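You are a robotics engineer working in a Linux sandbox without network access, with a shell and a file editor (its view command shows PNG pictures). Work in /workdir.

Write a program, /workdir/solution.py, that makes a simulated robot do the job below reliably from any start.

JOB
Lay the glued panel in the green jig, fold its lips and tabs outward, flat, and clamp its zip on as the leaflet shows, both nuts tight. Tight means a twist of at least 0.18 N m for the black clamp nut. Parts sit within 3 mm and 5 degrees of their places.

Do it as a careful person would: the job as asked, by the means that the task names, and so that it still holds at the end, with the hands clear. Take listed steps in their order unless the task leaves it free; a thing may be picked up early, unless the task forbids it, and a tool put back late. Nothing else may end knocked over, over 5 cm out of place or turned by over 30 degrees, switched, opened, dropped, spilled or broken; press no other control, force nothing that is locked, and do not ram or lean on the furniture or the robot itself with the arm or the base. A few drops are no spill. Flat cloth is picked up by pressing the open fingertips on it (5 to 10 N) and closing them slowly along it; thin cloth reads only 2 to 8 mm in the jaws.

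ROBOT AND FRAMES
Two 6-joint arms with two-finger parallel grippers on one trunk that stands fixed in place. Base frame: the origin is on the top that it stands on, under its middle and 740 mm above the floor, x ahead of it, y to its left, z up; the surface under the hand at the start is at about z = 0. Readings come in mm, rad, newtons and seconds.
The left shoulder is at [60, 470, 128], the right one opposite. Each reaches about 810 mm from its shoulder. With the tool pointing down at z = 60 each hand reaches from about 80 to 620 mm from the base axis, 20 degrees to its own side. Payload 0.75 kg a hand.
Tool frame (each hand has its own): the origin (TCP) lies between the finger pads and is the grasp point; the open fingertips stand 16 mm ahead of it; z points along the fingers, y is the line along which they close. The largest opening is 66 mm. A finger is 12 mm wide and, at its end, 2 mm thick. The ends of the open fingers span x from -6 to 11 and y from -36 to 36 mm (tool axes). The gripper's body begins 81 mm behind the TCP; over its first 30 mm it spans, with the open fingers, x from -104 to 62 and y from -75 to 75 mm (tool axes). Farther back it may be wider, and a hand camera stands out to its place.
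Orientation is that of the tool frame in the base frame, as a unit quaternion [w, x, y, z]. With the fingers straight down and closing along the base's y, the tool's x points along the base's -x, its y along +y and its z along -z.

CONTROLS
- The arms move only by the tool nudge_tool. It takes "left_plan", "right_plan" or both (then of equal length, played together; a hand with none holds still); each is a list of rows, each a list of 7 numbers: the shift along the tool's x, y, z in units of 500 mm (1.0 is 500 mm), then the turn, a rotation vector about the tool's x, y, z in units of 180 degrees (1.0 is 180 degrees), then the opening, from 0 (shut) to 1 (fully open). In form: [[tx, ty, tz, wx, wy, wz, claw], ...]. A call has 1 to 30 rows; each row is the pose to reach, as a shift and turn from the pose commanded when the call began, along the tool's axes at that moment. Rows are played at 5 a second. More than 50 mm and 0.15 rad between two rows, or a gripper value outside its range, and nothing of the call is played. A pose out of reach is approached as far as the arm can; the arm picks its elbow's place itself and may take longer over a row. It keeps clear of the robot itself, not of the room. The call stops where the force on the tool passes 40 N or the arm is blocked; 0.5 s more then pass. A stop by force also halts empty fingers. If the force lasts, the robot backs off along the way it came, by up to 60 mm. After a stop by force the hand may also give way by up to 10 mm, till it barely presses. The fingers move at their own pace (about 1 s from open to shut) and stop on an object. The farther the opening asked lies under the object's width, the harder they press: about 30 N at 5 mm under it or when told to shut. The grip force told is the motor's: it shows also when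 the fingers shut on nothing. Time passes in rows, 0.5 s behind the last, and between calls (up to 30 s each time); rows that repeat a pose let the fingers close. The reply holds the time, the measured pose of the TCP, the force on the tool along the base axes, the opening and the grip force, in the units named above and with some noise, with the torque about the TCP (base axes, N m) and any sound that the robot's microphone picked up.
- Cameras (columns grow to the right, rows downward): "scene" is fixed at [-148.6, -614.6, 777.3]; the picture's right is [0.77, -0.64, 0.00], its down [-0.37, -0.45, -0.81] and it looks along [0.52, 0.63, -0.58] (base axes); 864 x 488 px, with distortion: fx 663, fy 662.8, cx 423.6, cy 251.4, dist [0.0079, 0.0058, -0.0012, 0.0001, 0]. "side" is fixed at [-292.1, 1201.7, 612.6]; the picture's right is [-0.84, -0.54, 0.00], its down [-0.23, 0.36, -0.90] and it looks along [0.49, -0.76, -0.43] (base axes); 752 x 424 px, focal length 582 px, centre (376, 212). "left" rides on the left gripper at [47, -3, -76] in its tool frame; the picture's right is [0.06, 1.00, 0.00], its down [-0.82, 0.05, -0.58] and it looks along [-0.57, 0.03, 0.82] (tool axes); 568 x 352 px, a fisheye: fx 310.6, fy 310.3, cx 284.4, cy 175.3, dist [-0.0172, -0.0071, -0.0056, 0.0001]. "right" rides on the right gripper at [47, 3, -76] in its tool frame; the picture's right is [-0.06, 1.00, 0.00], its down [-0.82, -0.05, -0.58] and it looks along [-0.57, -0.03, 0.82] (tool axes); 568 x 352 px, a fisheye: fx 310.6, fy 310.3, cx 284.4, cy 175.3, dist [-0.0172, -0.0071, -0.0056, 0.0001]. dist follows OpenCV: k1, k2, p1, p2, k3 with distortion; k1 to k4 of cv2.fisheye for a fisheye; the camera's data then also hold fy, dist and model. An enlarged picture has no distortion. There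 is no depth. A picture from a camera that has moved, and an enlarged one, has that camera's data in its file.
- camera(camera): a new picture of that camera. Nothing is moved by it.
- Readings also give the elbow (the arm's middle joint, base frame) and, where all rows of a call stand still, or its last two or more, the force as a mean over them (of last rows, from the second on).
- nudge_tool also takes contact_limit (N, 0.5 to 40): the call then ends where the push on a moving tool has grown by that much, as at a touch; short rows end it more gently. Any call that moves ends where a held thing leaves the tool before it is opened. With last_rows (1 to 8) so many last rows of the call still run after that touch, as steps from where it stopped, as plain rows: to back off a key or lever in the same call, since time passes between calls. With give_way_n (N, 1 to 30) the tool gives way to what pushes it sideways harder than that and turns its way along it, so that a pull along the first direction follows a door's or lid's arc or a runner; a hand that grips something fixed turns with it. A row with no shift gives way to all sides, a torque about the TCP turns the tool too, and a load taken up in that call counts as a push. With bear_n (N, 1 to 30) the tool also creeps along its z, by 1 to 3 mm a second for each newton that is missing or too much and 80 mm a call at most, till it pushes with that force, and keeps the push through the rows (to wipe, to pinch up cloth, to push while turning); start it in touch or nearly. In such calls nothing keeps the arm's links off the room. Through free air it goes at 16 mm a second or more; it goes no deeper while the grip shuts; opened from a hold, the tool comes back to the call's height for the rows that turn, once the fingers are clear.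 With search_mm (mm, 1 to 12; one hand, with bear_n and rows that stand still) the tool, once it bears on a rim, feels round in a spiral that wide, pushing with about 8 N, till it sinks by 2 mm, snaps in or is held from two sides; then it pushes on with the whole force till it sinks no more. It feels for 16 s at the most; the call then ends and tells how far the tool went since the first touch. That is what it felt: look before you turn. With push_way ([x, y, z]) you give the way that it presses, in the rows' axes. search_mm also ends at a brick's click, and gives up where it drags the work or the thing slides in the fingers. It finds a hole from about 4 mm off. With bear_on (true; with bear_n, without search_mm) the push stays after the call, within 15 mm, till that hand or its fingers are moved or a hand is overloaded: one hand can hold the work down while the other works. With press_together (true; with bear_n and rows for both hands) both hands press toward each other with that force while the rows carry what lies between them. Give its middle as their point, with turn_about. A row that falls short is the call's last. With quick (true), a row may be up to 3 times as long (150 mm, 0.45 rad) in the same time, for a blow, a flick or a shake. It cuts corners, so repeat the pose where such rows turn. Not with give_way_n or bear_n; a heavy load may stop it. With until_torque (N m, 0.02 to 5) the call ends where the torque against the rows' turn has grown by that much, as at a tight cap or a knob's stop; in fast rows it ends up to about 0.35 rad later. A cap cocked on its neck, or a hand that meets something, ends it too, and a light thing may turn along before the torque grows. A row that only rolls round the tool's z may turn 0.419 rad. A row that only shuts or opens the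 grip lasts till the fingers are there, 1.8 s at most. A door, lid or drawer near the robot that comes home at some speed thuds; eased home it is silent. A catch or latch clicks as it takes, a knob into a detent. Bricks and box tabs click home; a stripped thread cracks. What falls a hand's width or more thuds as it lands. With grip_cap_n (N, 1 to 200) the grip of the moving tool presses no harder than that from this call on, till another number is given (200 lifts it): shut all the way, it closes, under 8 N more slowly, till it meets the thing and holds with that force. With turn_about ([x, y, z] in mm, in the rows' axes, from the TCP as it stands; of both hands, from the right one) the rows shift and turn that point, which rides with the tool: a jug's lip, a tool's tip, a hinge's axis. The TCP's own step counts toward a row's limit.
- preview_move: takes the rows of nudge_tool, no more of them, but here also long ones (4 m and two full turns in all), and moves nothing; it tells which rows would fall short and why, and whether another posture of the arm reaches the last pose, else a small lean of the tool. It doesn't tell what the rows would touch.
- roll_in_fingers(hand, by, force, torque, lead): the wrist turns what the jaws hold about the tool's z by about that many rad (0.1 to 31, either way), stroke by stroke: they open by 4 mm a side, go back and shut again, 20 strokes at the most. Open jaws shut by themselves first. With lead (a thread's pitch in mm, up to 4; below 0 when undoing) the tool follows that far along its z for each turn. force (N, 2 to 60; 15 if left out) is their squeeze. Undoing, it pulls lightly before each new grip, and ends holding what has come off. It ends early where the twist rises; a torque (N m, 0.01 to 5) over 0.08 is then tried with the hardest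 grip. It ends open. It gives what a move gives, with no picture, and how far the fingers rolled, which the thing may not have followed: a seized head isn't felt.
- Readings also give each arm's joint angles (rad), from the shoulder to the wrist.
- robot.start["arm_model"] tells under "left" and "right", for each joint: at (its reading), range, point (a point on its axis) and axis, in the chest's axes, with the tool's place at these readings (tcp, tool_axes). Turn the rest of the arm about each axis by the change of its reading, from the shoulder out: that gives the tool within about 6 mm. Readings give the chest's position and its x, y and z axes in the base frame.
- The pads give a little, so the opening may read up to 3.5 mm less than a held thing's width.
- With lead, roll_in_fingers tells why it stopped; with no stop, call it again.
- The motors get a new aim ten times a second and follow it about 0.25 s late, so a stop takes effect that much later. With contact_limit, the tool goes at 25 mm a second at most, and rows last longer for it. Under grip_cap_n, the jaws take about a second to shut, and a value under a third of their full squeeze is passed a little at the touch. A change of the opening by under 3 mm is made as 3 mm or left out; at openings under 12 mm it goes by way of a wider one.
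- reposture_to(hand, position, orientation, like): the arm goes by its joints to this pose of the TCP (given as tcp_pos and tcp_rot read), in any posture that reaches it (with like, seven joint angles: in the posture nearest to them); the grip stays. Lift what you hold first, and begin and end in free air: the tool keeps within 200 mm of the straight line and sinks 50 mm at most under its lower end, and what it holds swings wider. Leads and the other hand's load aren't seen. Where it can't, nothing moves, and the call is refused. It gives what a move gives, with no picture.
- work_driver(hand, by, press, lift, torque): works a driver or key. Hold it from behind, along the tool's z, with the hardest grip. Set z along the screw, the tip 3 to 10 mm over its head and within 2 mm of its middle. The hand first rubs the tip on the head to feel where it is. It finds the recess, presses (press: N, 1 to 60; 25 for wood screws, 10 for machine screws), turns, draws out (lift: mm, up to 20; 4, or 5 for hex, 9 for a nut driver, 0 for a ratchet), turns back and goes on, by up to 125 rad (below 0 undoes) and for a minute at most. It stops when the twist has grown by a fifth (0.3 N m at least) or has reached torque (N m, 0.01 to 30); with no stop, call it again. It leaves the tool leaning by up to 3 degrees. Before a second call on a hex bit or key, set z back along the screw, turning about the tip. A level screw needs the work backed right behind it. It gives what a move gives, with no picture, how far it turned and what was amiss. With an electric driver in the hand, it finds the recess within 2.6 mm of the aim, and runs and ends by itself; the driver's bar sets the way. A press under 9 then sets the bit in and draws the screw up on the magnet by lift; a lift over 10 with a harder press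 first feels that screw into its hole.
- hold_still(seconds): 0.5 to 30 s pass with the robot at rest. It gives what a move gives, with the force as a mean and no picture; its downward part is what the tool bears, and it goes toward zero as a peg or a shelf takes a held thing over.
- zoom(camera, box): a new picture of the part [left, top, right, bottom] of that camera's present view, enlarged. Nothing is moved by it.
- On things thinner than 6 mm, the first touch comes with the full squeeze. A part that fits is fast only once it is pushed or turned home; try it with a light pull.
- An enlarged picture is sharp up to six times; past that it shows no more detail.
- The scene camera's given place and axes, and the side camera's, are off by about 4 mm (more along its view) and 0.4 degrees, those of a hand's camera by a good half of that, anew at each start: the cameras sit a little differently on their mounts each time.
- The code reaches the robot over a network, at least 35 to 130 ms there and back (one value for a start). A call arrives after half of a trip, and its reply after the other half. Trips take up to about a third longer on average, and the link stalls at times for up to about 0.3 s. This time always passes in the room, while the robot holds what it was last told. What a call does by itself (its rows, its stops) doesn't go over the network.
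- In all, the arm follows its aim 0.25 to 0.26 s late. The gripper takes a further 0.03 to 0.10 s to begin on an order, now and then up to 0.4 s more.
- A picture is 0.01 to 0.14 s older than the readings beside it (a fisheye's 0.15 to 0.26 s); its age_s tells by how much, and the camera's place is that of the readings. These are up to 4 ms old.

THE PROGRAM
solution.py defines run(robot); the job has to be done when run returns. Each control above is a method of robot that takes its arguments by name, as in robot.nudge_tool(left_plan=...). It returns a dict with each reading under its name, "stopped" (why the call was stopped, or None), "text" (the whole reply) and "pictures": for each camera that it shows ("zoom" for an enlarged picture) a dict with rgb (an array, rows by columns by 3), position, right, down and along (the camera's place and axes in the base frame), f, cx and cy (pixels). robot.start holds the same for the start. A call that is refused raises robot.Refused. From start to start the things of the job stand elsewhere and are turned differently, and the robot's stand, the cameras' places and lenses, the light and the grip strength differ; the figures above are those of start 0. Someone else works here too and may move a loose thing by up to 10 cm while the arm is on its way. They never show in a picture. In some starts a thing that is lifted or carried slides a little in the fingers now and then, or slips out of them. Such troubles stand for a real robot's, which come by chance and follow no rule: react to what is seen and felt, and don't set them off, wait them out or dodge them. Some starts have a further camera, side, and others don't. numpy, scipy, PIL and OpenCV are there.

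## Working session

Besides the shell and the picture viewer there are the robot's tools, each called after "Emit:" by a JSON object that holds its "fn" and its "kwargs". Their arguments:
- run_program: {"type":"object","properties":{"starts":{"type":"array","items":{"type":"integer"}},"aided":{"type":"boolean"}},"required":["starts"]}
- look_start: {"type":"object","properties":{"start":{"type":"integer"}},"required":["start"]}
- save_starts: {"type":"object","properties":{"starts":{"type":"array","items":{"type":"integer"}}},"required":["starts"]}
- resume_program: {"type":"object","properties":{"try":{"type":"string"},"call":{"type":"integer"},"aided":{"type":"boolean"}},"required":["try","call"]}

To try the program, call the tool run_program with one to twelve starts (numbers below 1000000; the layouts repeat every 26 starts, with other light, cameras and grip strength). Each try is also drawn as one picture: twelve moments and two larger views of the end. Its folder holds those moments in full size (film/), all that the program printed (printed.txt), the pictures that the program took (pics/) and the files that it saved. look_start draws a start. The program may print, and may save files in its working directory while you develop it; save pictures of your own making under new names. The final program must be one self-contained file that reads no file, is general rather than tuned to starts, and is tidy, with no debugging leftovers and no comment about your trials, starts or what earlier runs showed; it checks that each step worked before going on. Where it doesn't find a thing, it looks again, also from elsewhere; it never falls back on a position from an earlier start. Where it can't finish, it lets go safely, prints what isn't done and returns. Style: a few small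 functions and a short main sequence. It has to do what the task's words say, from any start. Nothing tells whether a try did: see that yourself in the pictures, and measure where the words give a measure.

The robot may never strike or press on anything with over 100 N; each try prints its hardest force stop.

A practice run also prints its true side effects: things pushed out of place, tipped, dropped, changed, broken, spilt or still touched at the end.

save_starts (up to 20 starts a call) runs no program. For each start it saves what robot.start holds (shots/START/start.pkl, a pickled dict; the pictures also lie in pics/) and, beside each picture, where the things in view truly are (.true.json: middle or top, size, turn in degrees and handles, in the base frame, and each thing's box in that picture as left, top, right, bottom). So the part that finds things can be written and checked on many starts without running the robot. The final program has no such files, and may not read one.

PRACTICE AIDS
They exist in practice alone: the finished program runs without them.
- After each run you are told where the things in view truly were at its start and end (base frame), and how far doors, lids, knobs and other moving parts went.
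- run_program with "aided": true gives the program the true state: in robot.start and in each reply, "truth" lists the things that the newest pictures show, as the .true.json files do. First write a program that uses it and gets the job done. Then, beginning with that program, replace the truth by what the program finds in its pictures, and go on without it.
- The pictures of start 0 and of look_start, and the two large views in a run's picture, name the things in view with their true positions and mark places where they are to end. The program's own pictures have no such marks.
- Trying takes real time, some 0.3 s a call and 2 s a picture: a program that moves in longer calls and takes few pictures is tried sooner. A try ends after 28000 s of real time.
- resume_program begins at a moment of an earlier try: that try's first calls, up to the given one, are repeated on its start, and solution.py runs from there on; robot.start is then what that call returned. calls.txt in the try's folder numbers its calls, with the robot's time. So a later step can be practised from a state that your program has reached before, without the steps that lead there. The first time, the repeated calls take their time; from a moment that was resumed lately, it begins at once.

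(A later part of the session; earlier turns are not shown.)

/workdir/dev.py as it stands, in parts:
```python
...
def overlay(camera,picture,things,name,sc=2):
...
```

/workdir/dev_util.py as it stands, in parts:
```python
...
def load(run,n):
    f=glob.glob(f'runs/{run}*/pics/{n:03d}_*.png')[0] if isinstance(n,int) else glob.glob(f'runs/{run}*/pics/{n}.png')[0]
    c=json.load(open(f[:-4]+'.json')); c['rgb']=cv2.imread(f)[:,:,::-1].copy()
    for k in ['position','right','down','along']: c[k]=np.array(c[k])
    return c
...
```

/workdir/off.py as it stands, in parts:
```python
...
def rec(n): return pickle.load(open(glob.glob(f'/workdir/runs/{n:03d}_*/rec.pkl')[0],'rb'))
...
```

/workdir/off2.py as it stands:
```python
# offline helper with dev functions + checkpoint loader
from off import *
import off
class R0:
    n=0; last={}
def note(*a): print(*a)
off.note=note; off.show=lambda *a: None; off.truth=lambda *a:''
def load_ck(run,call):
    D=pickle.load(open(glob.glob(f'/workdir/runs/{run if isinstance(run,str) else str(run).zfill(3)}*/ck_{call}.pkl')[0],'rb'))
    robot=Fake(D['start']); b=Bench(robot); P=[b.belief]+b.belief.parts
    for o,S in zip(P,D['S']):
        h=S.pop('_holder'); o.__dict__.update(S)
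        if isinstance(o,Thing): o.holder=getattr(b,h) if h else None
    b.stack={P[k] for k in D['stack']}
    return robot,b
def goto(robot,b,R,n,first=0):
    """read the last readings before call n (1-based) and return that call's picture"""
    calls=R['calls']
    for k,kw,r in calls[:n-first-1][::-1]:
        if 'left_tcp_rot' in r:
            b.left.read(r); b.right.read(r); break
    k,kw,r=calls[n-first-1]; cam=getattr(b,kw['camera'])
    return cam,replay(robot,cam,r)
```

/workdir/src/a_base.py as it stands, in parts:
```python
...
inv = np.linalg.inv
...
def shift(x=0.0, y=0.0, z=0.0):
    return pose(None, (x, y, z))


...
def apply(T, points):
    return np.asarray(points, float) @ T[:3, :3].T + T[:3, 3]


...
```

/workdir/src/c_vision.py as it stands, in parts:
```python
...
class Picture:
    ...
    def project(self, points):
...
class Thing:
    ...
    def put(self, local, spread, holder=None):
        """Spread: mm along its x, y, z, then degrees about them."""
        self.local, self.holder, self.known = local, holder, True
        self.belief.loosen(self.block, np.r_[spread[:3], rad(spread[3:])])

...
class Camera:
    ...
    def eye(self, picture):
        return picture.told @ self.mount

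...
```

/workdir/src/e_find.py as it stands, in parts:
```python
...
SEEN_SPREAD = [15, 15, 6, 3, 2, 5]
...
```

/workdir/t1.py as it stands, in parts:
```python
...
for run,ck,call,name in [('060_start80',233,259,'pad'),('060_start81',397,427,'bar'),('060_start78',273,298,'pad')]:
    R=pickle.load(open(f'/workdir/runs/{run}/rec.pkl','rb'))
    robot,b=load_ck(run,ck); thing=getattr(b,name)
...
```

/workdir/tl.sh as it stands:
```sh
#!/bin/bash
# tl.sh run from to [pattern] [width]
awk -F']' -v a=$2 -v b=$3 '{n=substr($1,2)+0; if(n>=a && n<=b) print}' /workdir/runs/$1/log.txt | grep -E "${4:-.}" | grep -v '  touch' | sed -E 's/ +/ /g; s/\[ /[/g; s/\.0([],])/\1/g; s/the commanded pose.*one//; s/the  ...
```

Emit:
{"fn": "run_program", "kwargs": {"starts": [104,105,106,107,108,109,110,111,113,114,115,116], "aided": true}}

```text
start 104: the program ran to its end; ended at 792 s after 428 calls; force stops 0; side effects: none; picture: runs/063_start104/film.png
truly, at the start (base frame, mm): glued purse panel middle [341.0, 488.0, 15.0], turned -89.0 degrees; black zip middle [383.0, -82.0, 17.0], turned -19.0 degrees; white stiffener frame middle [362.0, -144.0, 15.0], turned -19.0 degrees; red press pad middle [438.0, 169.0, 17.0], turned -92.0 degrees; press bar middle [502.0, 168.0, 18.0], turned -92.0 degrees; black clamp nut middle [187.0, 311.0, 8.0], turned 86.0 degrees; black clamp nut middle [575.0, 447.0, 8.0], turned 150.0 degrees; letter r type middle [388.0, -461.0, 20.0], turned 90.0 degrees; letter m type middle [442.0, -483.0, 20.0], turned -90.0 degrees; letter e type middle [388.0, -417.0, 20.0], turned -90.0 degrees; letter t type middle [442.0, -439.0, 20.0], turned -90.0 degrees; type board middle [415.0, -505.0, 5.0], turned -90.0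 degrees; leaflet middle [609.0, -505.0, 133.0], turned -90.0 degrees; slotted plate middle [370.0, -315.0, 17.0], turned 0.0 degrees; plate rest middle [370.0, -315.0, 7.0], turned -90.0 degrees; lower window lip middle [365.0, 489.0, 19.0], turned to 68.0 degrees (shut 0.0, open 110.0)
truly, at the end (base frame, mm): glued purse panel middle [304.0, 165.0, 21.0], turned -90.0 degrees; black zip middle [335.0, 165.0, 25.0], turned -90.0 degrees; white stiffener frame middle [336.0, 165.0, 24.0], turned -90.0 degrees; red press pad middle [335.0, 164.0, 28.0], turned -90.0 degrees; press bar middle [336.0, 164.0, 36.0], turned -90.0 degrees; black clamp nut middle [336.0, 30.0, 47.0], turned -6.0 degrees; black clamp nut middle [335.0, 300.0, 47.0], turned -36.0 degrees; panel rest middle [341.0, 488.0, 7.0], turned -89.0 degrees; letter r type middle [388.0, -461.0, 20.0], turned 90.0 degrees; letter e type middle [388.0, -417.0, 20.0], turned -90.0 degrees; type board middle [415.0, -505.0, 5.0], turned -90.0 degrees; letter m type middle [442.0, -483.0, 20.0], turned -90.0 degrees; letter t type middle [442.0, -439.0, 20.0], turned -90.0 degrees; slotted plate middle [370.0, -315.0, 17.0], turned 0.0 degrees; plate rest middle [370.0, -315.0, 7.0], turned -90.0 degrees; leaflet middle [609.0, -505.0, 133.0], turned -90.0 degrees
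truly, parts that move: lower window lip turns from 0 (shut) to 110 (open) degrees: 68 at the start, -0 to 68 on the way, -0 at the end; upper window lip turns from 0 (shut) to 110 (open) degrees: 68 at the start, -0 to 68 on the way, -0 at the end; second end tab turns from 0 (shut) to 110 (open) degrees: 68 at the start, -0 to 68 on the way, -0 at the end; first end tab turns from 0 (shut) to 110 (open) degrees: 68 at the start, -0 to 68 on the way, -0 at the end

start 105: the program ran to its end; ended at 799 s after 452 calls; force stops 0; side effects: none; picture: runs/063_start105/film.png
truly, at the start (base frame, mm): glued purse panel middle [335.0, 416.0, 15.0], turned -88.0 degrees; black zip middle [317.0, -147.0, 17.0], turned 34.0 degrees; white stiffener frame middle [354.0, -202.0, 15.0], turned 34.0 degrees; red press pad middle [439.0, 149.0, 17.0], turned -91.0 degrees; press bar middle [503.0, 148.0, 18.0], turned -91.0 degrees; black clamp nut middle [133.0, 341.0, 8.0], turned 90.0 degrees; black clamp nut middle [582.0, 373.0, 8.0], turned -56.0 degrees; letter e type middle [388.0, -467.0, 20.0], turned -90.0 degrees; letter r type middle [388.0, -511.0, 20.0], turned 90.0 degrees; letter t type middle [442.0, -489.0, 20.0], turned -90.0 degrees; letter m type middle [442.0, -533.0, 20.0], turned -90.0 degrees; slotted plate middle [370.0, -365.0, 17.0], turned 0.0 degrees; type board middle [415.0, -555.0, 5.0], turned -90.0 degrees; plate rest middle [370.0, -365.0, 7.0], turned -90.0 degrees; leaflet middle [609.0, -555.0, 133.0], turned -90.0 degrees; lower window lip middle [359.0, 416.0, 19.0], turned to 68.0 degrees (shut 0.0, open 110.0)
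truly, at the end (base frame, mm): glued purse panel middle [304.0, 115.0, 21.0], turned -90.0 degrees; black zip middle [335.0, 116.0, 25.0], turned -90.0 degrees; white stiffener frame middle [335.0, 114.0, 24.0], turned 90.0 degrees; red press pad middle [335.0, 114.0, 28.0], turned -90.0 degrees; press bar middle [335.0, 116.0, 36.0], turned -90.0 degrees; black clamp nut middle [336.0, -20.0, 47.0], turned -145.0 degrees; black clamp nut middle [336.0, 250.0, 47.0], turned 116.0 degrees; letter e type middle [388.0, -467.0, 20.0], turned -90.0 degrees; letter r type middle [388.0, -511.0, 20.0], turned 90.0 degrees; panel rest middle [335.0, 416.0, 7.0], turned -88.0 degrees; slotted plate middle [370.0, -365.0, 17.0], turned 0.0 degrees; plate rest middle [370.0, -365.0, 7.0], turned -90.0 degrees; letter t type middle [442.0, -489.0, 20.0], turned -90.0 degrees; letter m type middle [442.0, -533.0, 20.0], turned -90.0 degrees; type board middle [415.0, -555.0, 5.0], turned -90.0 degrees; leaflet middle [609.0, -555.0, 133.0], turned -90.0 degrees
truly, parts that move: lower window lip turns from 0 (shut) to 110 (open) degrees: 68 at the start, -0 to 68 on the way, -0 at the end; upper window lip turns from 0 (shut) to 110 (open) degrees: 68 at the start, -0 to 68 on the way, -0 at the end; second end tab turns from 0 (shut) to 110 (open) degrees: 68 at the start, -0 to 68 on the way, -0 at the end; first end tab turns from 0 (shut) to 110 (open) degrees: 68 at the start, -0 to 68 on the way, -0 at the end

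start 106: the program ran to its end; ended at 783 s after 456 calls; force stops 0; side effects: none; picture: runs/063_start106/film.png
truly, at the start (base frame, mm): glued purse panel middle [298.0, 412.0, 15.0], turned -76.0 degrees; black zip middle [300.0, -128.0, 17.0], turned -7.0 degrees; white stiffener frame middle [292.0, -194.0, 15.0], turned -7.0 degrees; red press pad middle [438.0, 115.0, 17.0], turned -90.0 degrees; press bar middle [502.0, 115.0, 18.0], turned -90.0 degrees; black clamp nut middle [482.0, 475.0, 8.0], turned 19.0 degrees; black clamp nut middle [471.0, 389.0, 8.0], turned 16.0 degrees; letter e type middle [388.0, -467.0, 20.0], turned -90.0 degrees; letter r type middle [388.0, -511.0, 20.0], turned 90.0 degrees; letter t type middle [442.0, -489.0, 20.0], turned -90.0 degrees; letter m type middle [442.0, -533.0, 20.0], turned -90.0 degrees; slotted plate middle [370.0, -365.0, 17.0], turned 0.0 degrees; type board middle [415.0, -555.0, 5.0], turned -90.0 degrees; plate rest middle [370.0, -365.0, 7.0], turned -90.0 degrees; leaflet middle [609.0, -555.0, 133.0], turned -90.0 degrees; lower window lip middle [321.0, 418.0, 19.0], turned to 68.0 degrees (shut 0.0, open 110.0)
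truly, at the end (base frame, mm): glued purse panel middle [305.0, 114.0, 21.0], turned -90.0 degrees; black zip middle [336.0, 114.0, 25.0], turned -90.0 degrees; white stiffener frame middle [336.0, 114.0, 24.0], turned -90.0 degrees; red press pad middle [335.0, 114.0, 28.0], turned -90.0 degrees; press bar middle [335.0, 114.0, 36.0], turned -90.0 degrees; black clamp nut middle [335.0, -20.0, 47.0], turned -147.0 degrees; black clamp nut middle [335.0, 250.0, 47.0], turned 115.0 degrees; panel rest middle [298.0, 412.0, 7.0], turned -76.0 degrees; letter e type middle [388.0, -467.0, 20.0], turned -90.0 degrees; letter r type middle [388.0, -511.0, 20.0], turned 90.0 degrees; slotted plate middle [370.0, -365.0, 17.0], turned 0.0 degrees; letter t type middle [442.0, -489.0, 20.0], turned -90.0 degrees; plate rest middle [370.0, -365.0, 7.0], turned -90.0 degrees; letter m type middle [442.0, -533.0, 20.0], turned -90.0 degrees; type board middle [415.0, -555.0, 5.0], turned -90.0 degrees; leaflet middle [609.0, -555.0, 133.0], turned -90.0 degrees
truly, parts that move: lower window lip turns from 0 (shut) to 110 (open) degrees: 68 at the start, -0 to 68 on the way, -0 at the end; upper window lip turns from 0 (shut) to 110 (open) degrees: 68 at the start, -0 to 68 on the way, -0 at the end; second end tab turns from 0 (shut) to 110 (open) degrees: 68 at the start, -0 to 68 on the way, -0 at the end; first end tab turns from 0 (shut) to 110 (open) degrees: 68 at the start, -0 to 68 on the way, -0 at the end

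start 107: the program ran to its end; ended at 827 s after 454 calls; force stops 0; side effects: none; picture: runs/063_start107/film.png
truly, at the start (base frame, mm): glued purse panel middle [320.0, 402.0, 15.0], turned -91.0 degrees; black zip middle [223.0, -78.0, 17.0], turned -23.0 degrees; white stiffener frame middle [197.0, -139.0, 15.0], turned -23.0 degrees; red press pad middle [428.0, 98.0, 17.0], turned -91.0 degrees; press bar middle [492.0, 97.0, 18.0], turned -91.0 degrees; black clamp nut middle [426.0, 416.0, 8.0], turned 67.0 degrees; black clamp nut middle [444.0, 296.0, 8.0], turned 142.0 degrees; zip rest middle [210.0, -108.0, 7.0], turned -113.0 degrees; bar rest middle [460.0, 98.0, 7.0], turned -91.0 degrees; lower window lip middle [344.0, 401.0, 19.0], turned to 68.0 degrees (shut 0.0, open 110.0); upper window lip middle [357.0, 401.0, 19.0], turned to 68.0 degrees (shut 0.0, open 110.0); panel rest middle [320.0, 402.0, 7.0], turned -91.0 degrees; first end tab middle [351.0, 487.0, 18.0], turned to 68.0 degrees (shut 0.0, open 110.0); leaflet middle [634.0, 149.0, 133.0], turned -88.0 degrees; slotted plate middle [370.0, -365.0, 17.0], turned 0.0 degrees; plate rest middle [370.0, -365.0, 7.0], turned -90.0 degrees
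truly, at the end (base frame, mm): glued purse panel middle [305.0, 114.0, 21.0], turned -90.0 degrees; black zip middle [336.0, 114.0, 25.0], turned -90.0 degrees; white stiffener frame middle [336.0, 115.0, 24.0], turned -90.0 degrees; red press pad middle [335.0, 114.0, 28.0], turned -90.0 degrees; press bar middle [336.0, 116.0, 36.0], turned -90.0 degrees; black clamp nut middle [335.0, -20.0, 47.0], turned -55.0 degrees; black clamp nut middle [335.0, 250.0, 47.0], turned 28.0 degrees; letter e type middle [388.0, -467.0, 20.0], turned -90.0 degrees; letter r type middle [388.0, -511.0, 20.0], turned 90.0 degrees; panel rest middle [320.0, 402.0, 7.0], turned -91.0 degrees; slotted plate middle [370.0, -365.0, 17.0], turned 0.0 degrees; letter t type middle [442.0, -489.0, 20.0], turned -90.0 degrees; plate rest middle [370.0, -365.0, 7.0], turned -90.0 degrees; letter m type middle [442.0, -533.0, 20.0], turned -90.0 degrees; type board middle [415.0, -555.0, 5.0], turned -90.0 degrees; leaflet middle [609.0, -555.0, 133.0], turned -90.0 degrees
truly, parts that move: lower window lip turns from 0 (shut) to 110 (open) degrees: 68 at the start, -0 to 68 on the way, -0 at the end; upper window lip turns from 0 (shut) to 110 (open) degrees: 68 at the start, 0 to 68 on the way, -0 at the end; first end tab turns from 0 (shut) to 110 (open) degrees: 68 at the start, -0 to 68 on the way, -0 at the end; second end tab turns from 0 (shut) to 110 (open) degrees: 68 at the start, -0 to 68 on the way, 0 at the end

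start 108: the program ran to its end; ended at 868 s after 502 calls; force stops 0; side effects: none; picture: runs/063_start108/film.png
truly, at the start (base frame, mm): glued purse panel middle [232.0, 416.0, 15.0], turned -99.0 degrees; black zip middle [355.0, -118.0, 17.0], turned -20.0 degrees; white stiffener frame middle [332.0, -179.0, 15.0], turned -20.0 degrees; red press pad middle [438.0, 115.0, 17.0], turned -90.0 degrees; press bar middle [502.0, 115.0, 18.0], turned -90.0 degrees; black clamp nut middle [439.0, 270.0, 8.0], turned 130.0 degrees; black clamp nut middle [502.0, 337.0, 8.0], turned -74.0 degrees; letter e type middle [388.0, -467.0, 20.0], turned -90.0 degrees; letter r type middle [388.0, -511.0, 20.0], turned 90.0 degrees; letter t type middle [442.0, -489.0, 20.0], turned -90.0 degrees; letter m type middle [442.0, -533.0, 20.0], turned -90.0 degrees; slotted plate middle [370.0, -365.0, 17.0], turned 0.0 degrees; type board middle [415.0, -555.0, 5.0], turned -90.0 degrees; plate rest middle [370.0, -365.0, 7.0], turned -90.0 degrees; second end tab middle [250.0, 326.0, 18.0], turned to 68.0 degrees (shut 0.0, open 110.0); upper window lip middle [269.0, 410.0, 19.0], turned to 68.0 degrees (shut 0.0, open 110.0)
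truly, at the end (base frame, mm): glued purse panel middle [304.0, 114.0, 21.0], turned -90.0 degrees; black zip middle [335.0, 114.0, 25.0], turned -90.0 degrees; white stiffener frame middle [336.0, 114.0, 24.0], turned -90.0 degrees; red press pad middle [336.0, 114.0, 28.0], turned -90.0 degrees; press bar middle [335.0, 114.0, 36.0], turned -90.0 degrees; black clamp nut middle [335.0, -20.0, 47.0], turned 115.0 degrees; black clamp nut middle [336.0, 250.0, 47.0], turned -16.0 degrees; letter e type middle [388.0, -467.0, 20.0], turned -90.0 degrees; panel rest middle [232.0, 416.0, 7.0], turned -99.0 degrees; letter r type middle [388.0, -511.0, 20.0], turned 90.0 degrees; slotted plate middle [370.0, -365.0, 17.0], turned 0.0 degrees; plate rest middle [370.0, -365.0, 7.0], turned -90.0 degrees; letter t type middle [442.0, -489.0, 20.0], turned -90.0 degrees; letter m type middle [442.0, -533.0, 20.0], turned -90.0 degrees; type board middle [415.0, -555.0, 5.0], turned -90.0 degrees; leaflet middle [609.0, -555.0, 133.0], turned -90.0 degrees
truly, parts that move: second end tab turns from 0 (shut) to 110 (open) degrees: 68 at the start, -0 to 68 on the way, -0 at the end; upper window lip turns from 0 (shut) to 110 (open) degrees: 68 at the start, -0 to 68 on the way, -0 at the end; lower window lip turns from 0 (shut) to 110 (open) degrees: 68 at the start, -0 to 68 on the way, -0 at the end; first end tab turns from 0 (shut) to 110 (open) degrees: 68 at the start, -0 to 68 on the way, -0 at the end

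start 109: the program ran to its end; ended at 749 s after 422 calls; force stops 0; side effects: none; picture: runs/063_start109/film.png
truly, at the start (base frame, mm): glued purse panel middle [342.0, 429.0, 15.0], turned -94.0 degrees; black zip middle [313.0, -144.0, 17.0], turned 21.0 degrees; white stiffener frame middle [336.0, -205.0, 15.0], turned 21.0 degrees; red press pad middle [438.0, 115.0, 17.0], turned -90.0 degrees; press bar middle [502.0, 115.0, 18.0], turned -90.0 degrees; black clamp nut middle [460.0, 392.0, 8.0], turned -108.0 degrees; black clamp nut middle [464.0, 472.0, 8.0], turned 59.0 degrees; letter e type middle [388.0, -467.0, 20.0], turned -90.0 degrees; letter r type middle [388.0, -511.0, 20.0], turned 90.0 degrees; letter t type middle [442.0, -489.0, 20.0], turned -90.0 degrees; letter m type middle [442.0, -533.0, 20.0], turned -90.0 degrees; slotted plate middle [370.0, -365.0, 17.0], turned 0.0 degrees; type board middle [415.0, -555.0, 5.0], turned -90.0 degrees; plate rest middle [370.0, -365.0, 7.0], turned -90.0 degrees; leaflet middle [609.0, -555.0, 133.0], turned -90.0 degrees; lower window lip middle [366.0, 428.0, 19.0], turned to 68.0 degrees (shut 0.0, open 110.0)
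truly, at the end (base frame, mm): glued purse panel middle [305.0, 114.0, 21.0], turned -90.0 degrees; black zip middle [336.0, 114.0, 25.0], turned -90.0 degrees; white stiffener frame middle [335.0, 115.0, 24.0], turned 90.0 degrees; red press pad middle [335.0, 115.0, 28.0], turned -90.0 degrees; press bar middle [335.0, 116.0, 36.0], turned -90.0 degrees; black clamp nut middle [336.0, 250.0, 47.0], turned 128.0 degrees; black clamp nut middle [336.0, -20.0, 47.0], turned -22.0 degrees; letter e type middle [388.0, -467.0, 20.0], turned -90.0 degrees; letter r type middle [388.0, -511.0, 20.0], turned 90.0 degrees; panel rest middle [342.0, 429.0, 7.0], turned -94.0 degrees; slotted plate middle [370.0, -365.0, 17.0], turned 0.0 degrees; plate rest middle [370.0, -365.0, 7.0], turned -90.0 degrees; letter t type middle [442.0, -489.0, 20.0], turned -90.0 degrees; letter m type middle [442.0, -533.0, 20.0], turned -90.0 degrees; type board middle [415.0, -555.0, 5.0], turned -90.0 degrees; leaflet middle [609.0, -555.0, 133.0], turned -90.0 degrees
truly, parts that move: lower window lip turns from 0 (shut) to 110 (open) degrees: 68 at the start, -0 to 68 on the way, -0 at the end; upper window lip turns from 0 (shut) to 110 (open) degrees: 68 at the start, -0 to 68 on the way, -0 at the end; second end tab turns from 0 (shut) to 110 (open) degrees: 68 at the start, -0 to 68 on the way, -0 at the end; first end tab turns from 0 (shut) to 110 (open) degrees: 68 at the start, -0 to 68 on the way, -0 at the end

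start 110: the program ran to its end; ended at 900 s after 515 calls; force stops 0; side effects: none; picture: runs/063_start110/film.png
truly, at the start (base frame, mm): glued purse panel middle [275.0, 423.0, 15.0], turned -104.0 degrees; black zip middle [324.0, -134.0, 17.0], turned 25.0 degrees; white stiffener frame middle [352.0, -193.0, 15.0], turned 25.0 degrees; red press pad middle [438.0, 115.0, 17.0], turned -90.0 degrees; press bar middle [502.0, 115.0, 18.0], turned -90.0 degrees; black clamp nut middle [444.0, 322.0, 8.0], turned -79.0 degrees; black clamp nut middle [447.0, 409.0, 8.0], turned 74.0 degrees; upper window lip middle [311.0, 414.0, 19.0], turned to 68.0 degrees (shut 0.0, open 110.0); lower window lip middle [299.0, 417.0, 19.0], turned to 68.0 degrees (shut 0.0, open 110.0); second end tab middle [285.0, 332.0, 18.0], turned to 68.0 degrees (shut 0.0, open 110.0); zip rest middle [338.0, -164.0, 7.0], turned -65.0 degrees; panel rest middle [275.0, 423.0, 7.0], turned -104.0 degrees; first end tab middle [325.0, 499.0, 18.0], turned to 68.0 degrees (shut 0.0, open 110.0); bar rest middle [470.0, 115.0, 7.0], turned -90.0 degrees; leaflet middle [638.0, 124.0, 133.0], turned -91.0 degrees; slotted plate middle [370.0, -365.0, 17.0], turned 0.0 degrees
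truly, at the end (base frame, mm): glued purse panel middle [305.0, 114.0, 21.0], turned -90.0 degrees; black zip middle [336.0, 114.0, 25.0], turned -90.0 degrees; white stiffener frame middle [336.0, 115.0, 24.0], turned 90.0 degrees; red press pad middle [336.0, 115.0, 28.0], turned -90.0 degrees; press bar middle [336.0, 116.0, 36.0], turned -90.0 degrees; black clamp nut middle [336.0, -20.0, 47.0], turned -69.0 degrees; black clamp nut middle [335.0, 250.0, 47.0], turned -38.0 degrees; panel rest middle [275.0, 423.0, 7.0], turned -104.0 degrees; letter e type middle [388.0, -467.0, 20.0], turned -90.0 degrees; letter r type middle [388.0, -511.0, 20.0], turned 90.0 degrees; slotted plate middle [370.0, -365.0, 17.0], turned 0.0 degrees; letter t type middle [442.0, -489.0, 20.0], turned -90.0 degrees; plate rest middle [370.0, -365.0, 7.0], turned -90.0 degrees; letter m type middle [442.0, -533.0, 20.0], turned -90.0 degrees; type board middle [415.0, -555.0, 5.0], turned -90.0 degrees; leaflet middle [609.0, -555.0, 133.0], turned -90.0 degrees
truly, parts that move: upper window lip turns from 0 (shut) to 110 (open) degrees: 68 at the start, -0 to 68 on the way, -0 at the end; lower window lip turns from 0 (shut) to 110 (open) degrees: 68 at the start, -0 to 68 on the way, -0 at the end; second end tab turns from 0 (shut) to 110 (open) degrees: 68 at the start, -0 to 68 on the way, -0 at the end; first end tab turns from 0 (shut) to 110 (open) degrees: 68 at the start, -0 to 68 on the way, -0 at the end

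start 111: the program ran to its end; ended at 748 s after 452 calls; force stops 0; side effects: none; picture: runs/063_start111/film.png
truly, at the start (base frame, mm): glued purse panel middle [244.0, 433.0, 15.0], turned -91.0 degrees; black zip middle [224.0, -87.0, 17.0], turned -9.0 degrees; white stiffener frame middle [214.0, -152.0, 15.0], turned -9.0 degrees; red press pad middle [438.0, 115.0, 17.0], turned -90.0 degrees; press bar middle [502.0, 115.0, 18.0], turned -90.0 degrees; black clamp nut middle [433.0, 462.0, 8.0], turned 174.0 degrees; black clamp nut middle [416.0, 315.0, 8.0], turned -116.0 degrees; letter e type middle [388.0, -467.0, 20.0], turned -90.0 degrees; letter r type middle [388.0, -511.0, 20.0], turned 90.0 degrees; letter t type middle [442.0, -489.0, 20.0], turned -90.0 degrees; letter m type middle [442.0, -533.0, 20.0], turned -90.0 degrees; slotted plate middle [370.0, -365.0, 17.0], turned 0.0 degrees; type board middle [415.0, -555.0, 5.0], turned -90.0 degrees; plate rest middle [370.0, -365.0, 7.0], turned -90.0 degrees; leaflet middle [609.0, -555.0, 133.0], turned -90.0 degrees; upper window lip middle [281.0, 432.0, 19.0], turned to 68.0 degrees (shut 0.0, open 110.0)
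truly, at the end (base frame, mm): glued purse panel middle [305.0, 114.0, 21.0], turned -90.0 degrees; black zip middle [335.0, 114.0, 25.0], turned -90.0 degrees; white stiffener frame middle [334.0, 114.0, 24.0], turned -90.0 degrees; red press pad middle [335.0, 114.0, 28.0], turned -90.0 degrees; press bar middle [335.0, 115.0, 36.0], turned -90.0 degrees; black clamp nut middle [336.0, 250.0, 47.0], turned 101.0 degrees; black clamp nut middle [336.0, -20.0, 47.0], turned -55.0 degrees; panel rest middle [244.0, 433.0, 7.0], turned -91.0 degrees; letter e type middle [388.0, -467.0, 20.0], turned -90.0 degrees; letter r type middle [388.0, -511.0, 20.0], turned 90.0 degrees; slotted plate middle [370.0, -365.0, 17.0], turned 0.0 degrees; letter t type middle [442.0, -489.0, 20.0], turned -90.0 degrees; plate rest middle [370.0, -365.0, 7.0], turned -90.0 degrees; letter m type middle [442.0, -533.0, 20.0], turned -90.0 degrees; type board middle [415.0, -555.0, 5.0], turned -90.0 degrees; leaflet middle [609.0, -555.0, 133.0], turned -90.0 degrees
truly, parts that move: upper window lip turns from 0 (shut) to 110 (open) degrees: 68 at the start, -0 to 68 on the way, -0 at the end; lower window lip turns from 0 (shut) to 110 (open) degrees: 68 at the start, -0 to 68 on the way, -0 at the end; second end tab turns from 0 (shut) to 110 (open) degrees: 68 at the start, -0 to 68 on the way, 0 at the end; first end tab turns from 0 (shut) to 110 (open) degrees: 68 at the start, -0 to 68 on the way, -0 at the end

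start 113: the program ran to its end; ended at 626 s after 359 calls; force stops 0; side effects: none; picture: runs/063_start113/film.png
truly, at the start (base frame, mm): glued purse panel middle [311.0, 412.0, 15.0], turned -90.0 degrees; black zip middle [287.0, -105.0, 17.0], turned -15.0 degrees; white stiffener frame middle [270.0, -169.0, 15.0], turned -15.0 degrees; red press pad middle [430.0, 105.0, 17.0], turned -92.0 degrees; press bar middle [494.0, 103.0, 18.0], turned -92.0 degrees; black clamp nut middle [470.0, 441.0, 8.0], turned -74.0 degrees; black clamp nut middle [102.0, 273.0, 8.0], turned 130.0 degrees; letter e type middle [388.0, -467.0, 20.0], turned -90.0 degrees; letter r type middle [388.0, -511.0, 20.0], turned 90.0 degrees; letter t type middle [442.0, -489.0, 20.0], turned -90.0 degrees; letter m type middle [442.0, -533.0, 20.0], turned -90.0 degrees; slotted plate middle [370.0, -365.0, 17.0], turned 0.0 degrees; type board middle [415.0, -555.0, 5.0], turned -90.0 degrees; plate rest middle [370.0, -365.0, 7.0], turned -90.0 degrees; leaflet middle [609.0, -555.0, 133.0], turned -90.0 degrees; upper window lip middle [348.0, 413.0, 19.0], turned to 68.0 degrees (shut 0.0, open 110.0)
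truly, at the end (base frame, mm): glued purse panel middle [305.0, 114.0, 21.0], turned -90.0 degrees; black zip middle [335.0, 114.0, 25.0], turned -90.0 degrees; white stiffener frame middle [336.0, 114.0, 24.0], turned -90.0 degrees; red press pad middle [335.0, 114.0, 28.0], turned -90.0 degrees; press bar middle [335.0, 115.0, 36.0], turned -90.0 degrees; black clamp nut middle [470.0, 441.0, 8.0], turned -74.0 degrees; black clamp nut middle [102.0, 273.0, 8.0], turned 130.0 degrees; panel rest middle [311.0, 412.0, 7.0], turned -90.0 degrees; letter e type middle [388.0, -467.0, 20.0], turned -90.0 degrees; letter r type middle [388.0, -511.0, 20.0], turned 90.0 degrees; slotted plate middle [370.0, -365.0, 17.0], turned 0.0 degrees; plate rest middle [370.0, -365.0, 7.0], turned -90.0 degrees; letter t type middle [442.0, -489.0, 20.0], turned -90.0 degrees; letter m type middle [442.0, -533.0, 20.0], turned -90.0 degrees; type board middle [415.0, -555.0, 5.0], turned -90.0 degrees; leaflet middle [609.0, -555.0, 133.0], turned -90.0 degrees
truly, parts that move: upper window lip turns from 0 (shut) to 110 (open) degrees: 68 at the start, -0 to 68 on the way, -0 at the end; lower window lip turns from 0 (shut) to 110 (open) degrees: 68 at the start, -0 to 68 on the way, -0 at the end; second end tab turns from 0 (shut) to 110 (open) degrees: 68 at the start, -0 to 68 on the way, -0 at the end; first end tab turns from 0 (shut) to 110 (open) degrees: 68 at the start, -0 to 68 on the way, -0 at the end
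NOT DONE put on the left nut

start 114: the program ran to its end; ended at 818 s after 514 calls; force stops 0; side effects: none; picture: runs/063_start114/film.png
truly, at the start (base frame, mm): glued purse panel middle [299.0, 475.0, 15.0], turned -82.0 degrees; black zip middle [196.0, -60.0, 17.0], turned -9.0 degrees; white stiffener frame middle [185.0, -125.0, 15.0], turned -9.0 degrees; red press pad middle [376.0, 145.0, 17.0], turned -90.0 degrees; press bar middle [440.0, 145.0, 18.0], turned -90.0 degrees; black clamp nut middle [177.0, 357.0, 8.0], turned 15.0 degrees; black clamp nut middle [497.0, 444.0, 8.0], turned 108.0 degrees; letter m type middle [392.0, -483.0, 20.0], turned -90.0 degrees; letter t type middle [392.0, -439.0, 20.0], turned -90.0 degrees; letter r type middle [338.0, -461.0, 20.0], turned 90.0 degrees; leaflet middle [559.0, -505.0, 133.0], turned -90.0 degrees; letter e type middle [338.0, -417.0, 20.0], turned -90.0 degrees; type board middle [365.0, -505.0, 5.0], turned -90.0 degrees; slotted plate middle [320.0, -315.0, 17.0], turned 0.0 degrees; plate rest middle [320.0, -315.0, 7.0], turned -90.0 degrees; lower window lip middle [322.0, 479.0, 19.0], turned to 68.0 degrees (shut 0.0, open 110.0)
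truly, at the end (base frame, mm): glued purse panel middle [255.0, 165.0, 21.0], turned -90.0 degrees; black zip middle [286.0, 165.0, 25.0], turned -90.0 degrees; white stiffener frame middle [285.0, 164.0, 24.0], turned -90.0 degrees; red press pad middle [285.0, 164.0, 28.0], turned -90.0 degrees; press bar middle [286.0, 164.0, 36.0], turned -90.0 degrees; black clamp nut middle [286.0, 30.0, 47.0], turned -64.0 degrees; black clamp nut middle [285.0, 300.0, 47.0], turned -91.0 degrees; letter r type middle [338.0, -461.0, 20.0], turned 90.0 degrees; letter e type middle [338.0, -417.0, 20.0], turned -90.0 degrees; panel rest middle [299.0, 475.0, 7.0], turned -82.0 degrees; letter m type middle [392.0, -483.0, 20.0], turned -90.0 degrees; letter t type middle [392.0, -439.0, 20.0], turned -90.0 degrees; type board middle [365.0, -505.0, 5.0], turned -90.0 degrees; slotted plate middle [320.0, -315.0, 17.0], turned 0.0 degrees; plate rest middle [320.0, -315.0, 7.0], turned -90.0 degrees; leaflet middle [559.0, -505.0, 133.0], turned -90.0 degrees
truly, parts that move: lower window lip turns from 0 (shut) to 110 (open) degrees: 68 at the start, -0 to 68 on the way, -0 at the end; upper window lip turns from 0 (shut) to 110 (open) degrees: 68 at the start, -0 to 68 on the way, -0 at the end; second end tab turns from 0 (shut) to 110 (open) degrees: 68 at the start, -0 to 68 on the way, -0 at the end; first end tab turns from 0 (shut) to 110 (open) degrees: 68 at the start, -0 to 68 on the way, -0 at the end

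start 115: the program ran to its end; ended at 833 s after 483 calls; force stops 0; side effects: none; picture: runs/063_start115/film.png
truly, at the start (base frame, mm): glued purse panel middle [269.0, 401.0, 15.0], turned -95.0 degrees; black zip middle [369.0, -98.0, 17.0], turned -1.0 degrees; white stiffener frame middle [367.0, -164.0, 15.0], turned -1.0 degrees; red press pad middle [432.0, 113.0, 17.0], turned -86.0 degrees; press bar middle [495.0, 117.0, 18.0], turned -86.0 degrees; black clamp nut middle [383.0, 353.0, 8.0], turned -92.0 degrees; black clamp nut middle [433.0, 264.0, 8.0], turned -112.0 degrees; upper window lip middle [306.0, 399.0, 19.0], turned to 68.0 degrees (shut 0.0, open 110.0); lower window lip middle [293.0, 400.0, 19.0], turned to 68.0 degrees (shut 0.0, open 110.0); second end tab middle [293.0, 313.0, 18.0], turned to 68.0 degrees (shut 0.0, open 110.0); zip rest middle [368.0, -131.0, 7.0], turned -91.0 degrees; panel rest middle [269.0, 401.0, 7.0], turned -95.0 degrees; first end tab middle [306.0, 485.0, 18.0], turned to 68.0 degrees (shut 0.0, open 110.0); bar rest middle [464.0, 115.0, 7.0], turned -86.0 degrees; leaflet middle [639.0, 153.0, 133.0], turned -89.0 degrees; slotted plate middle [370.0, -365.0, 17.0], turned 0.0 degrees
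truly, at the end (base frame, mm): glued purse panel middle [305.0, 114.0, 21.0], turned -90.0 degrees; black zip middle [335.0, 115.0, 25.0], turned -90.0 degrees; white stiffener frame middle [336.0, 116.0, 24.0], turned 90.0 degrees; red press pad middle [336.0, 114.0, 28.0], turned -90.0 degrees; press bar middle [335.0, 115.0, 36.0], turned -90.0 degrees; black clamp nut middle [335.0, -20.0, 47.0], turned -94.0 degrees; black clamp nut middle [335.0, 250.0, 47.0], turned 121.0 degrees; letter e type middle [388.0, -467.0, 20.0], turned -90.0 degrees; panel rest middle [269.0, 401.0, 7.0], turned -95.0 degrees; letter r type middle [388.0, -511.0, 20.0], turned 90.0 degrees; slotted plate middle [370.0, -365.0, 17.0], turned 0.0 degrees; letter t type middle [442.0, -489.0, 20.0], turned -90.0 degrees; plate rest middle [370.0, -365.0, 7.0], turned -90.0 degrees; letter m type middle [442.0, -533.0, 20.0], turned -90.0 degrees; type board middle [415.0, -555.0, 5.0], turned -90.0 degrees; leaflet middle [609.0, -555.0, 133.0], turned -90.0 degrees
truly, parts that move: upper window lip turns from 0 (shut) to 110 (open) degrees: 68 at the start, -0 to 68 on the way, -0 at the end; lower window lip turns from 0 (shut) to 110 (open) degrees: 68 at the start, -0 to 68 on the way, -0 at the end; second end tab turns from 0 (shut) to 110 (open) degrees: 68 at the start, -0 to 68 on the way, -0 at the end; first end tab turns from 0 (shut) to 110 (open) degrees: 68 at the start, -0 to 68 on the way, -0 at the end

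start 116: the program ran to its end; ended at 862 s after 475 calls; force stops 0; side effects: none; picture: runs/063_start116/film.png
truly, at the start (base frame, mm): glued purse panel middle [262.0, 402.0, 15.0], turned -81.0 degrees; black zip middle [270.0, -143.0, 17.0], turned -25.0 degrees; white stiffener frame middle [241.0, -202.0, 15.0], turned -25.0 degrees; red press pad middle [431.0, 112.0, 17.0], turned -89.0 degrees; press bar middle [495.0, 114.0, 18.0], turned -89.0 degrees; black clamp nut middle [432.0, 309.0, 8.0], turned -48.0 degrees; black clamp nut middle [522.0, 421.0, 8.0], turned 77.0 degrees; letter e type middle [388.0, -467.0, 20.0], turned -90.0 degrees; letter r type middle [388.0, -511.0, 20.0], turned 90.0 degrees; letter t type middle [442.0, -489.0, 20.0], turned -90.0 degrees; letter m type middle [442.0, -533.0, 20.0], turned -90.0 degrees; type board middle [415.0, -555.0, 5.0], turned -90.0 degrees; slotted plate middle [370.0, -365.0, 17.0], turned 0.0 degrees; plate rest middle [370.0, -365.0, 7.0], turned -90.0 degrees; leaflet middle [609.0, -555.0, 133.0], turned -90.0 degrees; lower window lip middle [285.0, 405.0, 19.0], turned to 68.0 degrees (shut 0.0, open 110.0)
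truly, at the end (base frame, mm): glued purse panel middle [306.0, 114.0, 21.0], turned -90.0 degrees; black zip middle [335.0, 114.0, 25.0], turned -90.0 degrees; white stiffener frame middle [334.0, 114.0, 24.0], turned -89.0 degrees; red press pad middle [335.0, 114.0, 28.0], turned -90.0 degrees; press bar middle [335.0, 115.0, 36.0], turned -90.0 degrees; black clamp nut middle [336.0, -20.0, 47.0], turned -60.0 degrees; black clamp nut middle [335.0, 250.0, 47.0], turned 74.0 degrees; letter e type middle [388.0, -467.0, 20.0], turned -90.0 degrees; panel rest middle [262.0, 402.0, 7.0], turned -81.0 degrees; letter r type middle [388.0, -511.0, 20.0], turned 90.0 degrees; slotted plate middle [370.0, -365.0, 17.0], turned 0.0 degrees; plate rest middle [370.0, -365.0, 7.0], turned -90.0 degrees; letter t type middle [442.0, -489.0, 20.0], turned -90.0 degrees; letter m type middle [442.0, -533.0, 20.0], turned -90.0 degrees; type board middle [415.0, -555.0, 5.0], turned -90.0 degrees; leaflet middle [609.0, -555.0, 133.0], turned -90.0 degrees
truly, parts that move: lower window lip turns from 0 (shut) to 110 (open) degrees: 68 at the start, -0 to 68 on the way, -0 at the end; upper window lip turns from 0 (shut) to 110 (open) degrees: 68 at the start, -0 to 76.6 on the way, -0 at the end; second end tab turns from 0 (shut) to 110 (open) degrees: 68 at the start, -0 to 68 on the way, -0 at the end; first end tab turns from 0 (shut) to 110 (open) degrees: 68 at the start, -0 to 68 on the way, -0 at the end
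```

```bash
cd /workdir; grep -n "checkpoint lay the bar" runs/063_start113/log.txt; ./tl.sh 063_start113 275 330 '' 150 | head -60; for d in runs/063_*; do grep -H -E "trouble|setback" $d/log.txt | sed -E 's/runs\///; s/\/log.txt//; s/the commanded pose.*one//; s/ +/ /g' | cut -c1-200; done
```

```text
239:[282] checkpoint lay the bar
[276] lowered [-0.22 0.65 32.71 0.25 0.22 0.01] [-0.8 0.6 -3.1] TRUE [335, 115, 37] y-90.0 t1 [32, 43]
[277] released TRUE [335, 115, 36] y-90.0 t0 [32, 40]
[280] jig 0.3 76/78 e36/36 s0.04
[280] recognise bar left 0.5 189/196 e36/40 s-0.19 True [332.87 114.45 31.25 0.84 0.21 0.36]
[282] jig 0.2 93/97 e23/23 s-0.08
[282] aslant bar 2.4 136/196 e33/40 s-0.07 True
[282] seated? bar [-0.63 -0.45 -0.64 0.19 -0.93 0.11] TRUE [335, 115, 36] y-90.0 t0 [32, 40]
[282] checkpoint lay the bar
[284] recognise nut scene 2.1 24/24 e12/12 s-0.40 True [467.21 440.96 1.77 -0. 0. 0. ]
[284] recognise nut scene 0.5 8/24 e5/12 s-0.08 False [690. 365. 0. -0. -0. -0.]
[284] recognise nut scene 0.1 8/24 e3/12 s-0.04 False [-40. -3. -0. 0. -0. 0.]
[284] recognise nut scene 0.7 8/24 e2/12 s-0.05 False [238. 137. -0. -0. -0. -0.]
[284] recognise nut scene 0.3 7/24 e2/12 s-0.05 False [338. 262. 0. -0. -0. -0.]
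[284] recognise nut scene 0.3 14/24 e8/12 s-0.15 False [100. 275. -0. 0. 0. 0.]
[286] jig 0.0 0/0 e0/0 s0.00
[286] recognise nut left 0.1 21/24 e12/12 s-0.03 True [466.81 441.31 0.27 0. -0. -0. ]
[288] recognise nut scene 0.0 8/24 e3/12 s-0.03 False [-41. -2. -0. 0. -0. 0.]
[288] recognise nut scene 0.7 5/24 e0/12 s0.00 False [238. 136. 0. -0. -0. -0.]
[288] recognise nut scene 0.6 8/24 e5/12 s-0.08 False [690. 365. 0. -0. -0. -0.]
[288] recognise nut scene 0.3 14/24 e8/12 s-0.15 False [100. 275. 0. 0. 0. 0.]
[288] recognise nut scene 0.4 8/24 e4/12 s0.02 False [336. -257. 0. 0. 0. 0.]
[290] recognise nut left 0.3 7/24 e4/12 s-0.09 False [672. 287. 0. 0. 0. 0.]
[290] recognise nut left 0.6 7/24 e4/12 s-0.01 False [608. 110. -0. -0. 0. -0.]
[290] recognise nut left 0.4 4/24 e4/12 s-0.01 False [615. 55. 0. 0. -0. -0.]
[290] recognise nut left 0.4 2/24 e1/12 s-0.01 False [657. 235. 0. -0. 0. -0.]
[290] recognise nut left 0.7 8/24 e3/12 s-0.00 False [792. 189. 0. 0. 0. 0.]
[290] recognise nut left 0.0 0/1 e0/0 s0.00 False [402. 237. 0. 0. 0. 0.]
[292] recognise nut left 0.1 7/24 e4/12 s0.02 False [501. 569. 0. -0. 0. 0.]
[292] recognise nut left 0.2 4/24 e4/12 s0.00 False [413. 569. 0. -0. -0. -0.]
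[292] recognise nut left 0.4 7/24 e2/12 s-0.02 False [746. 269. 0. -0. 0. -0.]
[292] recognise nut left 0.5 6/24 e1/12 s0.00 False [738. 244. 0. 0. -0. 0.]
[292] recognise nut left 2.2 7/24 e4/12 s0.04 False [501. 597. -0. 0. 0. -0.]
[294] recognise nut left 0.2 4/23 e4/12 s0.01 False [348. 572. 0. -0. 0. 0.]
[294] recognise nut left 0.3 4/24 e4/12 s0.00 False [269. 572. 0. 0. -0. -0.]
[294] recognise nut left 0.0 4/24 e4/12 s0.01 False [319. 571. 0. 0. -0. -0.]
[296] recognise nut left 3.2 12/24 e1/12 s-0.50 False [731. 238. 0. 0. -0. 0.]
[296] recognise nut left 0.2 4/14 e2/8 s0.00 False [116. 400. 0. -0. 0. -0.]
[296] recognise nut left 0.3 5/24 e2/12 s0.03 False [144. 507. -0. 0. -0. 0.]
[296] recognise nut left 0.0 7/24 e2/12 s0.01 False [145. 430. -0. 0. -0. -0.]
[296] recognise nut left 0.3 4/21 e4/12 s0.00 False [198. 568. 0. -0. 0. 0.]
[298] recognise nut left 0.0 7/24 e3/12 s0.02 False [505. 574. 0. 0. -0. 0.]
[298] recognise nut left 0.1 4/22 e4/12 s0.00 False [458. 574. 0. -0. 0. -0.]
[301] recognise nut right 0.2 6/23 e1/11 s0.03 False [598. -3. 0. -0. -0. 0.]
[301] recognise nut right 0.3 10/21 e5/9 s0.03 False [568. -11. 0. -0. -0. 0.]
[301] recognise nut right 0.3 5/24 e4/12 s-0.01 False [623. -31. 0. 0. 0. 0.]
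[303] recognise nut right 0.3 6/24 e4/12 s-0.04 False [649. -36. 0. -0. 0. -0.]
[303] recognise nut right 0.2 9/24 e3/12 s0.03 False [622. 62. 0. -0. -0. 0.]
[303] recognise nut right 0.5 8/24 e2/12 s-0.02 False [657. 96. -0. 0. 0. 0.]
[303] recognise nut right 0.2 11/24 e6/12 s0.04 False [569. 47. -0. 0. 0. -0.]
[303] recognise nut right 0.2 9/24 e3/12 s0.03 False [622. -7. 0. -0. -0. 0.]
[303] recognise nut right 0.2 5/5 e4/4 s-0.01 False [101. 268. 0. 0. -0. -0.]
[305] setback the nut was not found
[311] recognise nut scene 0.0 9/24 e4/12 s-0.04 False [-40. -2. -0. 0. -0. 0.]
[311] recognise nut scene 0.6 5/24 e0/12 s0.00 False [238. 136. -0. -0. -0. -0.]
[311] recognise nut scene 0.6 9/24 e5/12 s-0.08 False [689. 364. 0. -0. -0. -0.]
[311] recognise nut scene 0.3 14/24 e8/12 s-0.15 False [100. 275. -0. -0. -0. -0.]
[311] recognise nut scene 0.3 9/24 e3/12 s-0.03 False [337. 262. 0. -0. -0. -0.]
[313] recognise nut left 0.3 8/24 e4/12 s-0.05 False [669. 287. -0. -0. -0. -0.]
[313] recognise nut left 0.5 9/24 e7/12 s-0.07 False [606. 106. -0. -0. 0. -0.]
[313] recognise nut left 0.5 6/24 e2/12 s-0.05 False [619. 60. 0. -0. 0. -0.]
063_start108:[91] trouble the left hand was stopped: stopped in row 6 (left hand): the held thing left the tool; 14.0 TRUE [310.0, 129.0, 28.0] y-91.0 t4 [19.0, 38.0]
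063_start110:[121] trouble the right hand was stopped: stopped in row 7 (right hand): the held thing left the tool; 12.0 TRUE [331.0, -112.0, 17.0] y22.0 t0 [14.0, 19.0]
063_start110:[138] trouble the right hand was stopped: stopped in row 4 (right hand): the held thing left the tool; 6.0 TRUE [332.0, -112.0, 17.0] y21.0 t0 [14.0, 19.0]
063_start110:[422] trouble the nut is no longer where it was 40.8 TRUE [395.0, 308.0, 8.0] y-74.0 t0 [0.0, 15.0]
063_start113:[305] setback the nut was not found
063_start113:[330] setback the nut was not found
063_start113:[353] setback the nut was not found
063_start116:[92] setback the lips and tabs don't all lie flat
```

```bash
cd /workdir; cat > t2.py <<'EOF'
from off2 import *
run='063_start113'
R=pickle.load(open(f'/workdir/runs/{run}/rec.pkl','rb'))
robot,b=load_ck(run,282)
ims=[]
for n in (288,296,303):
    cam,pic=goto(robot,b,R,n)
    b.nuts[0].put(shift(100,274,0),SEEN_SPREAD)
    im=overlay(cam,pic,[b.nuts[0]],sc=1 if n>288 else 1)
    ims.append(cv2.resize(im,None,fx=420/im.shape[0],fy=420/im.shape[0]))
    if n==288:
        u,v=pic.project(apply(inv(cam.eye(pic)),[100,274,7])).astype(int)
        z=cv2.resize(np.clip(pic.rgb[v-25:v+25,u-35:u+35,::-1],0,255).astype(np.uint8),(588,420),interpolation=cv2.INTER_CUBIC)
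        ims.append(z)
w=max(ims[0].shape[1]+ims[1].shape[1],ims[2].shape[1]+ims[3].shape[1])
rows=[np.hstack(ims[:2]),np.hstack(ims[2:])]
cv2.imwrite('v/m.png',np.vstack([np.pad(r,((0,0),(0,w-r.shape[1]),(0,0))) for r in rows]))
EOF
python3 t2.py
```

```text
(no output)
```

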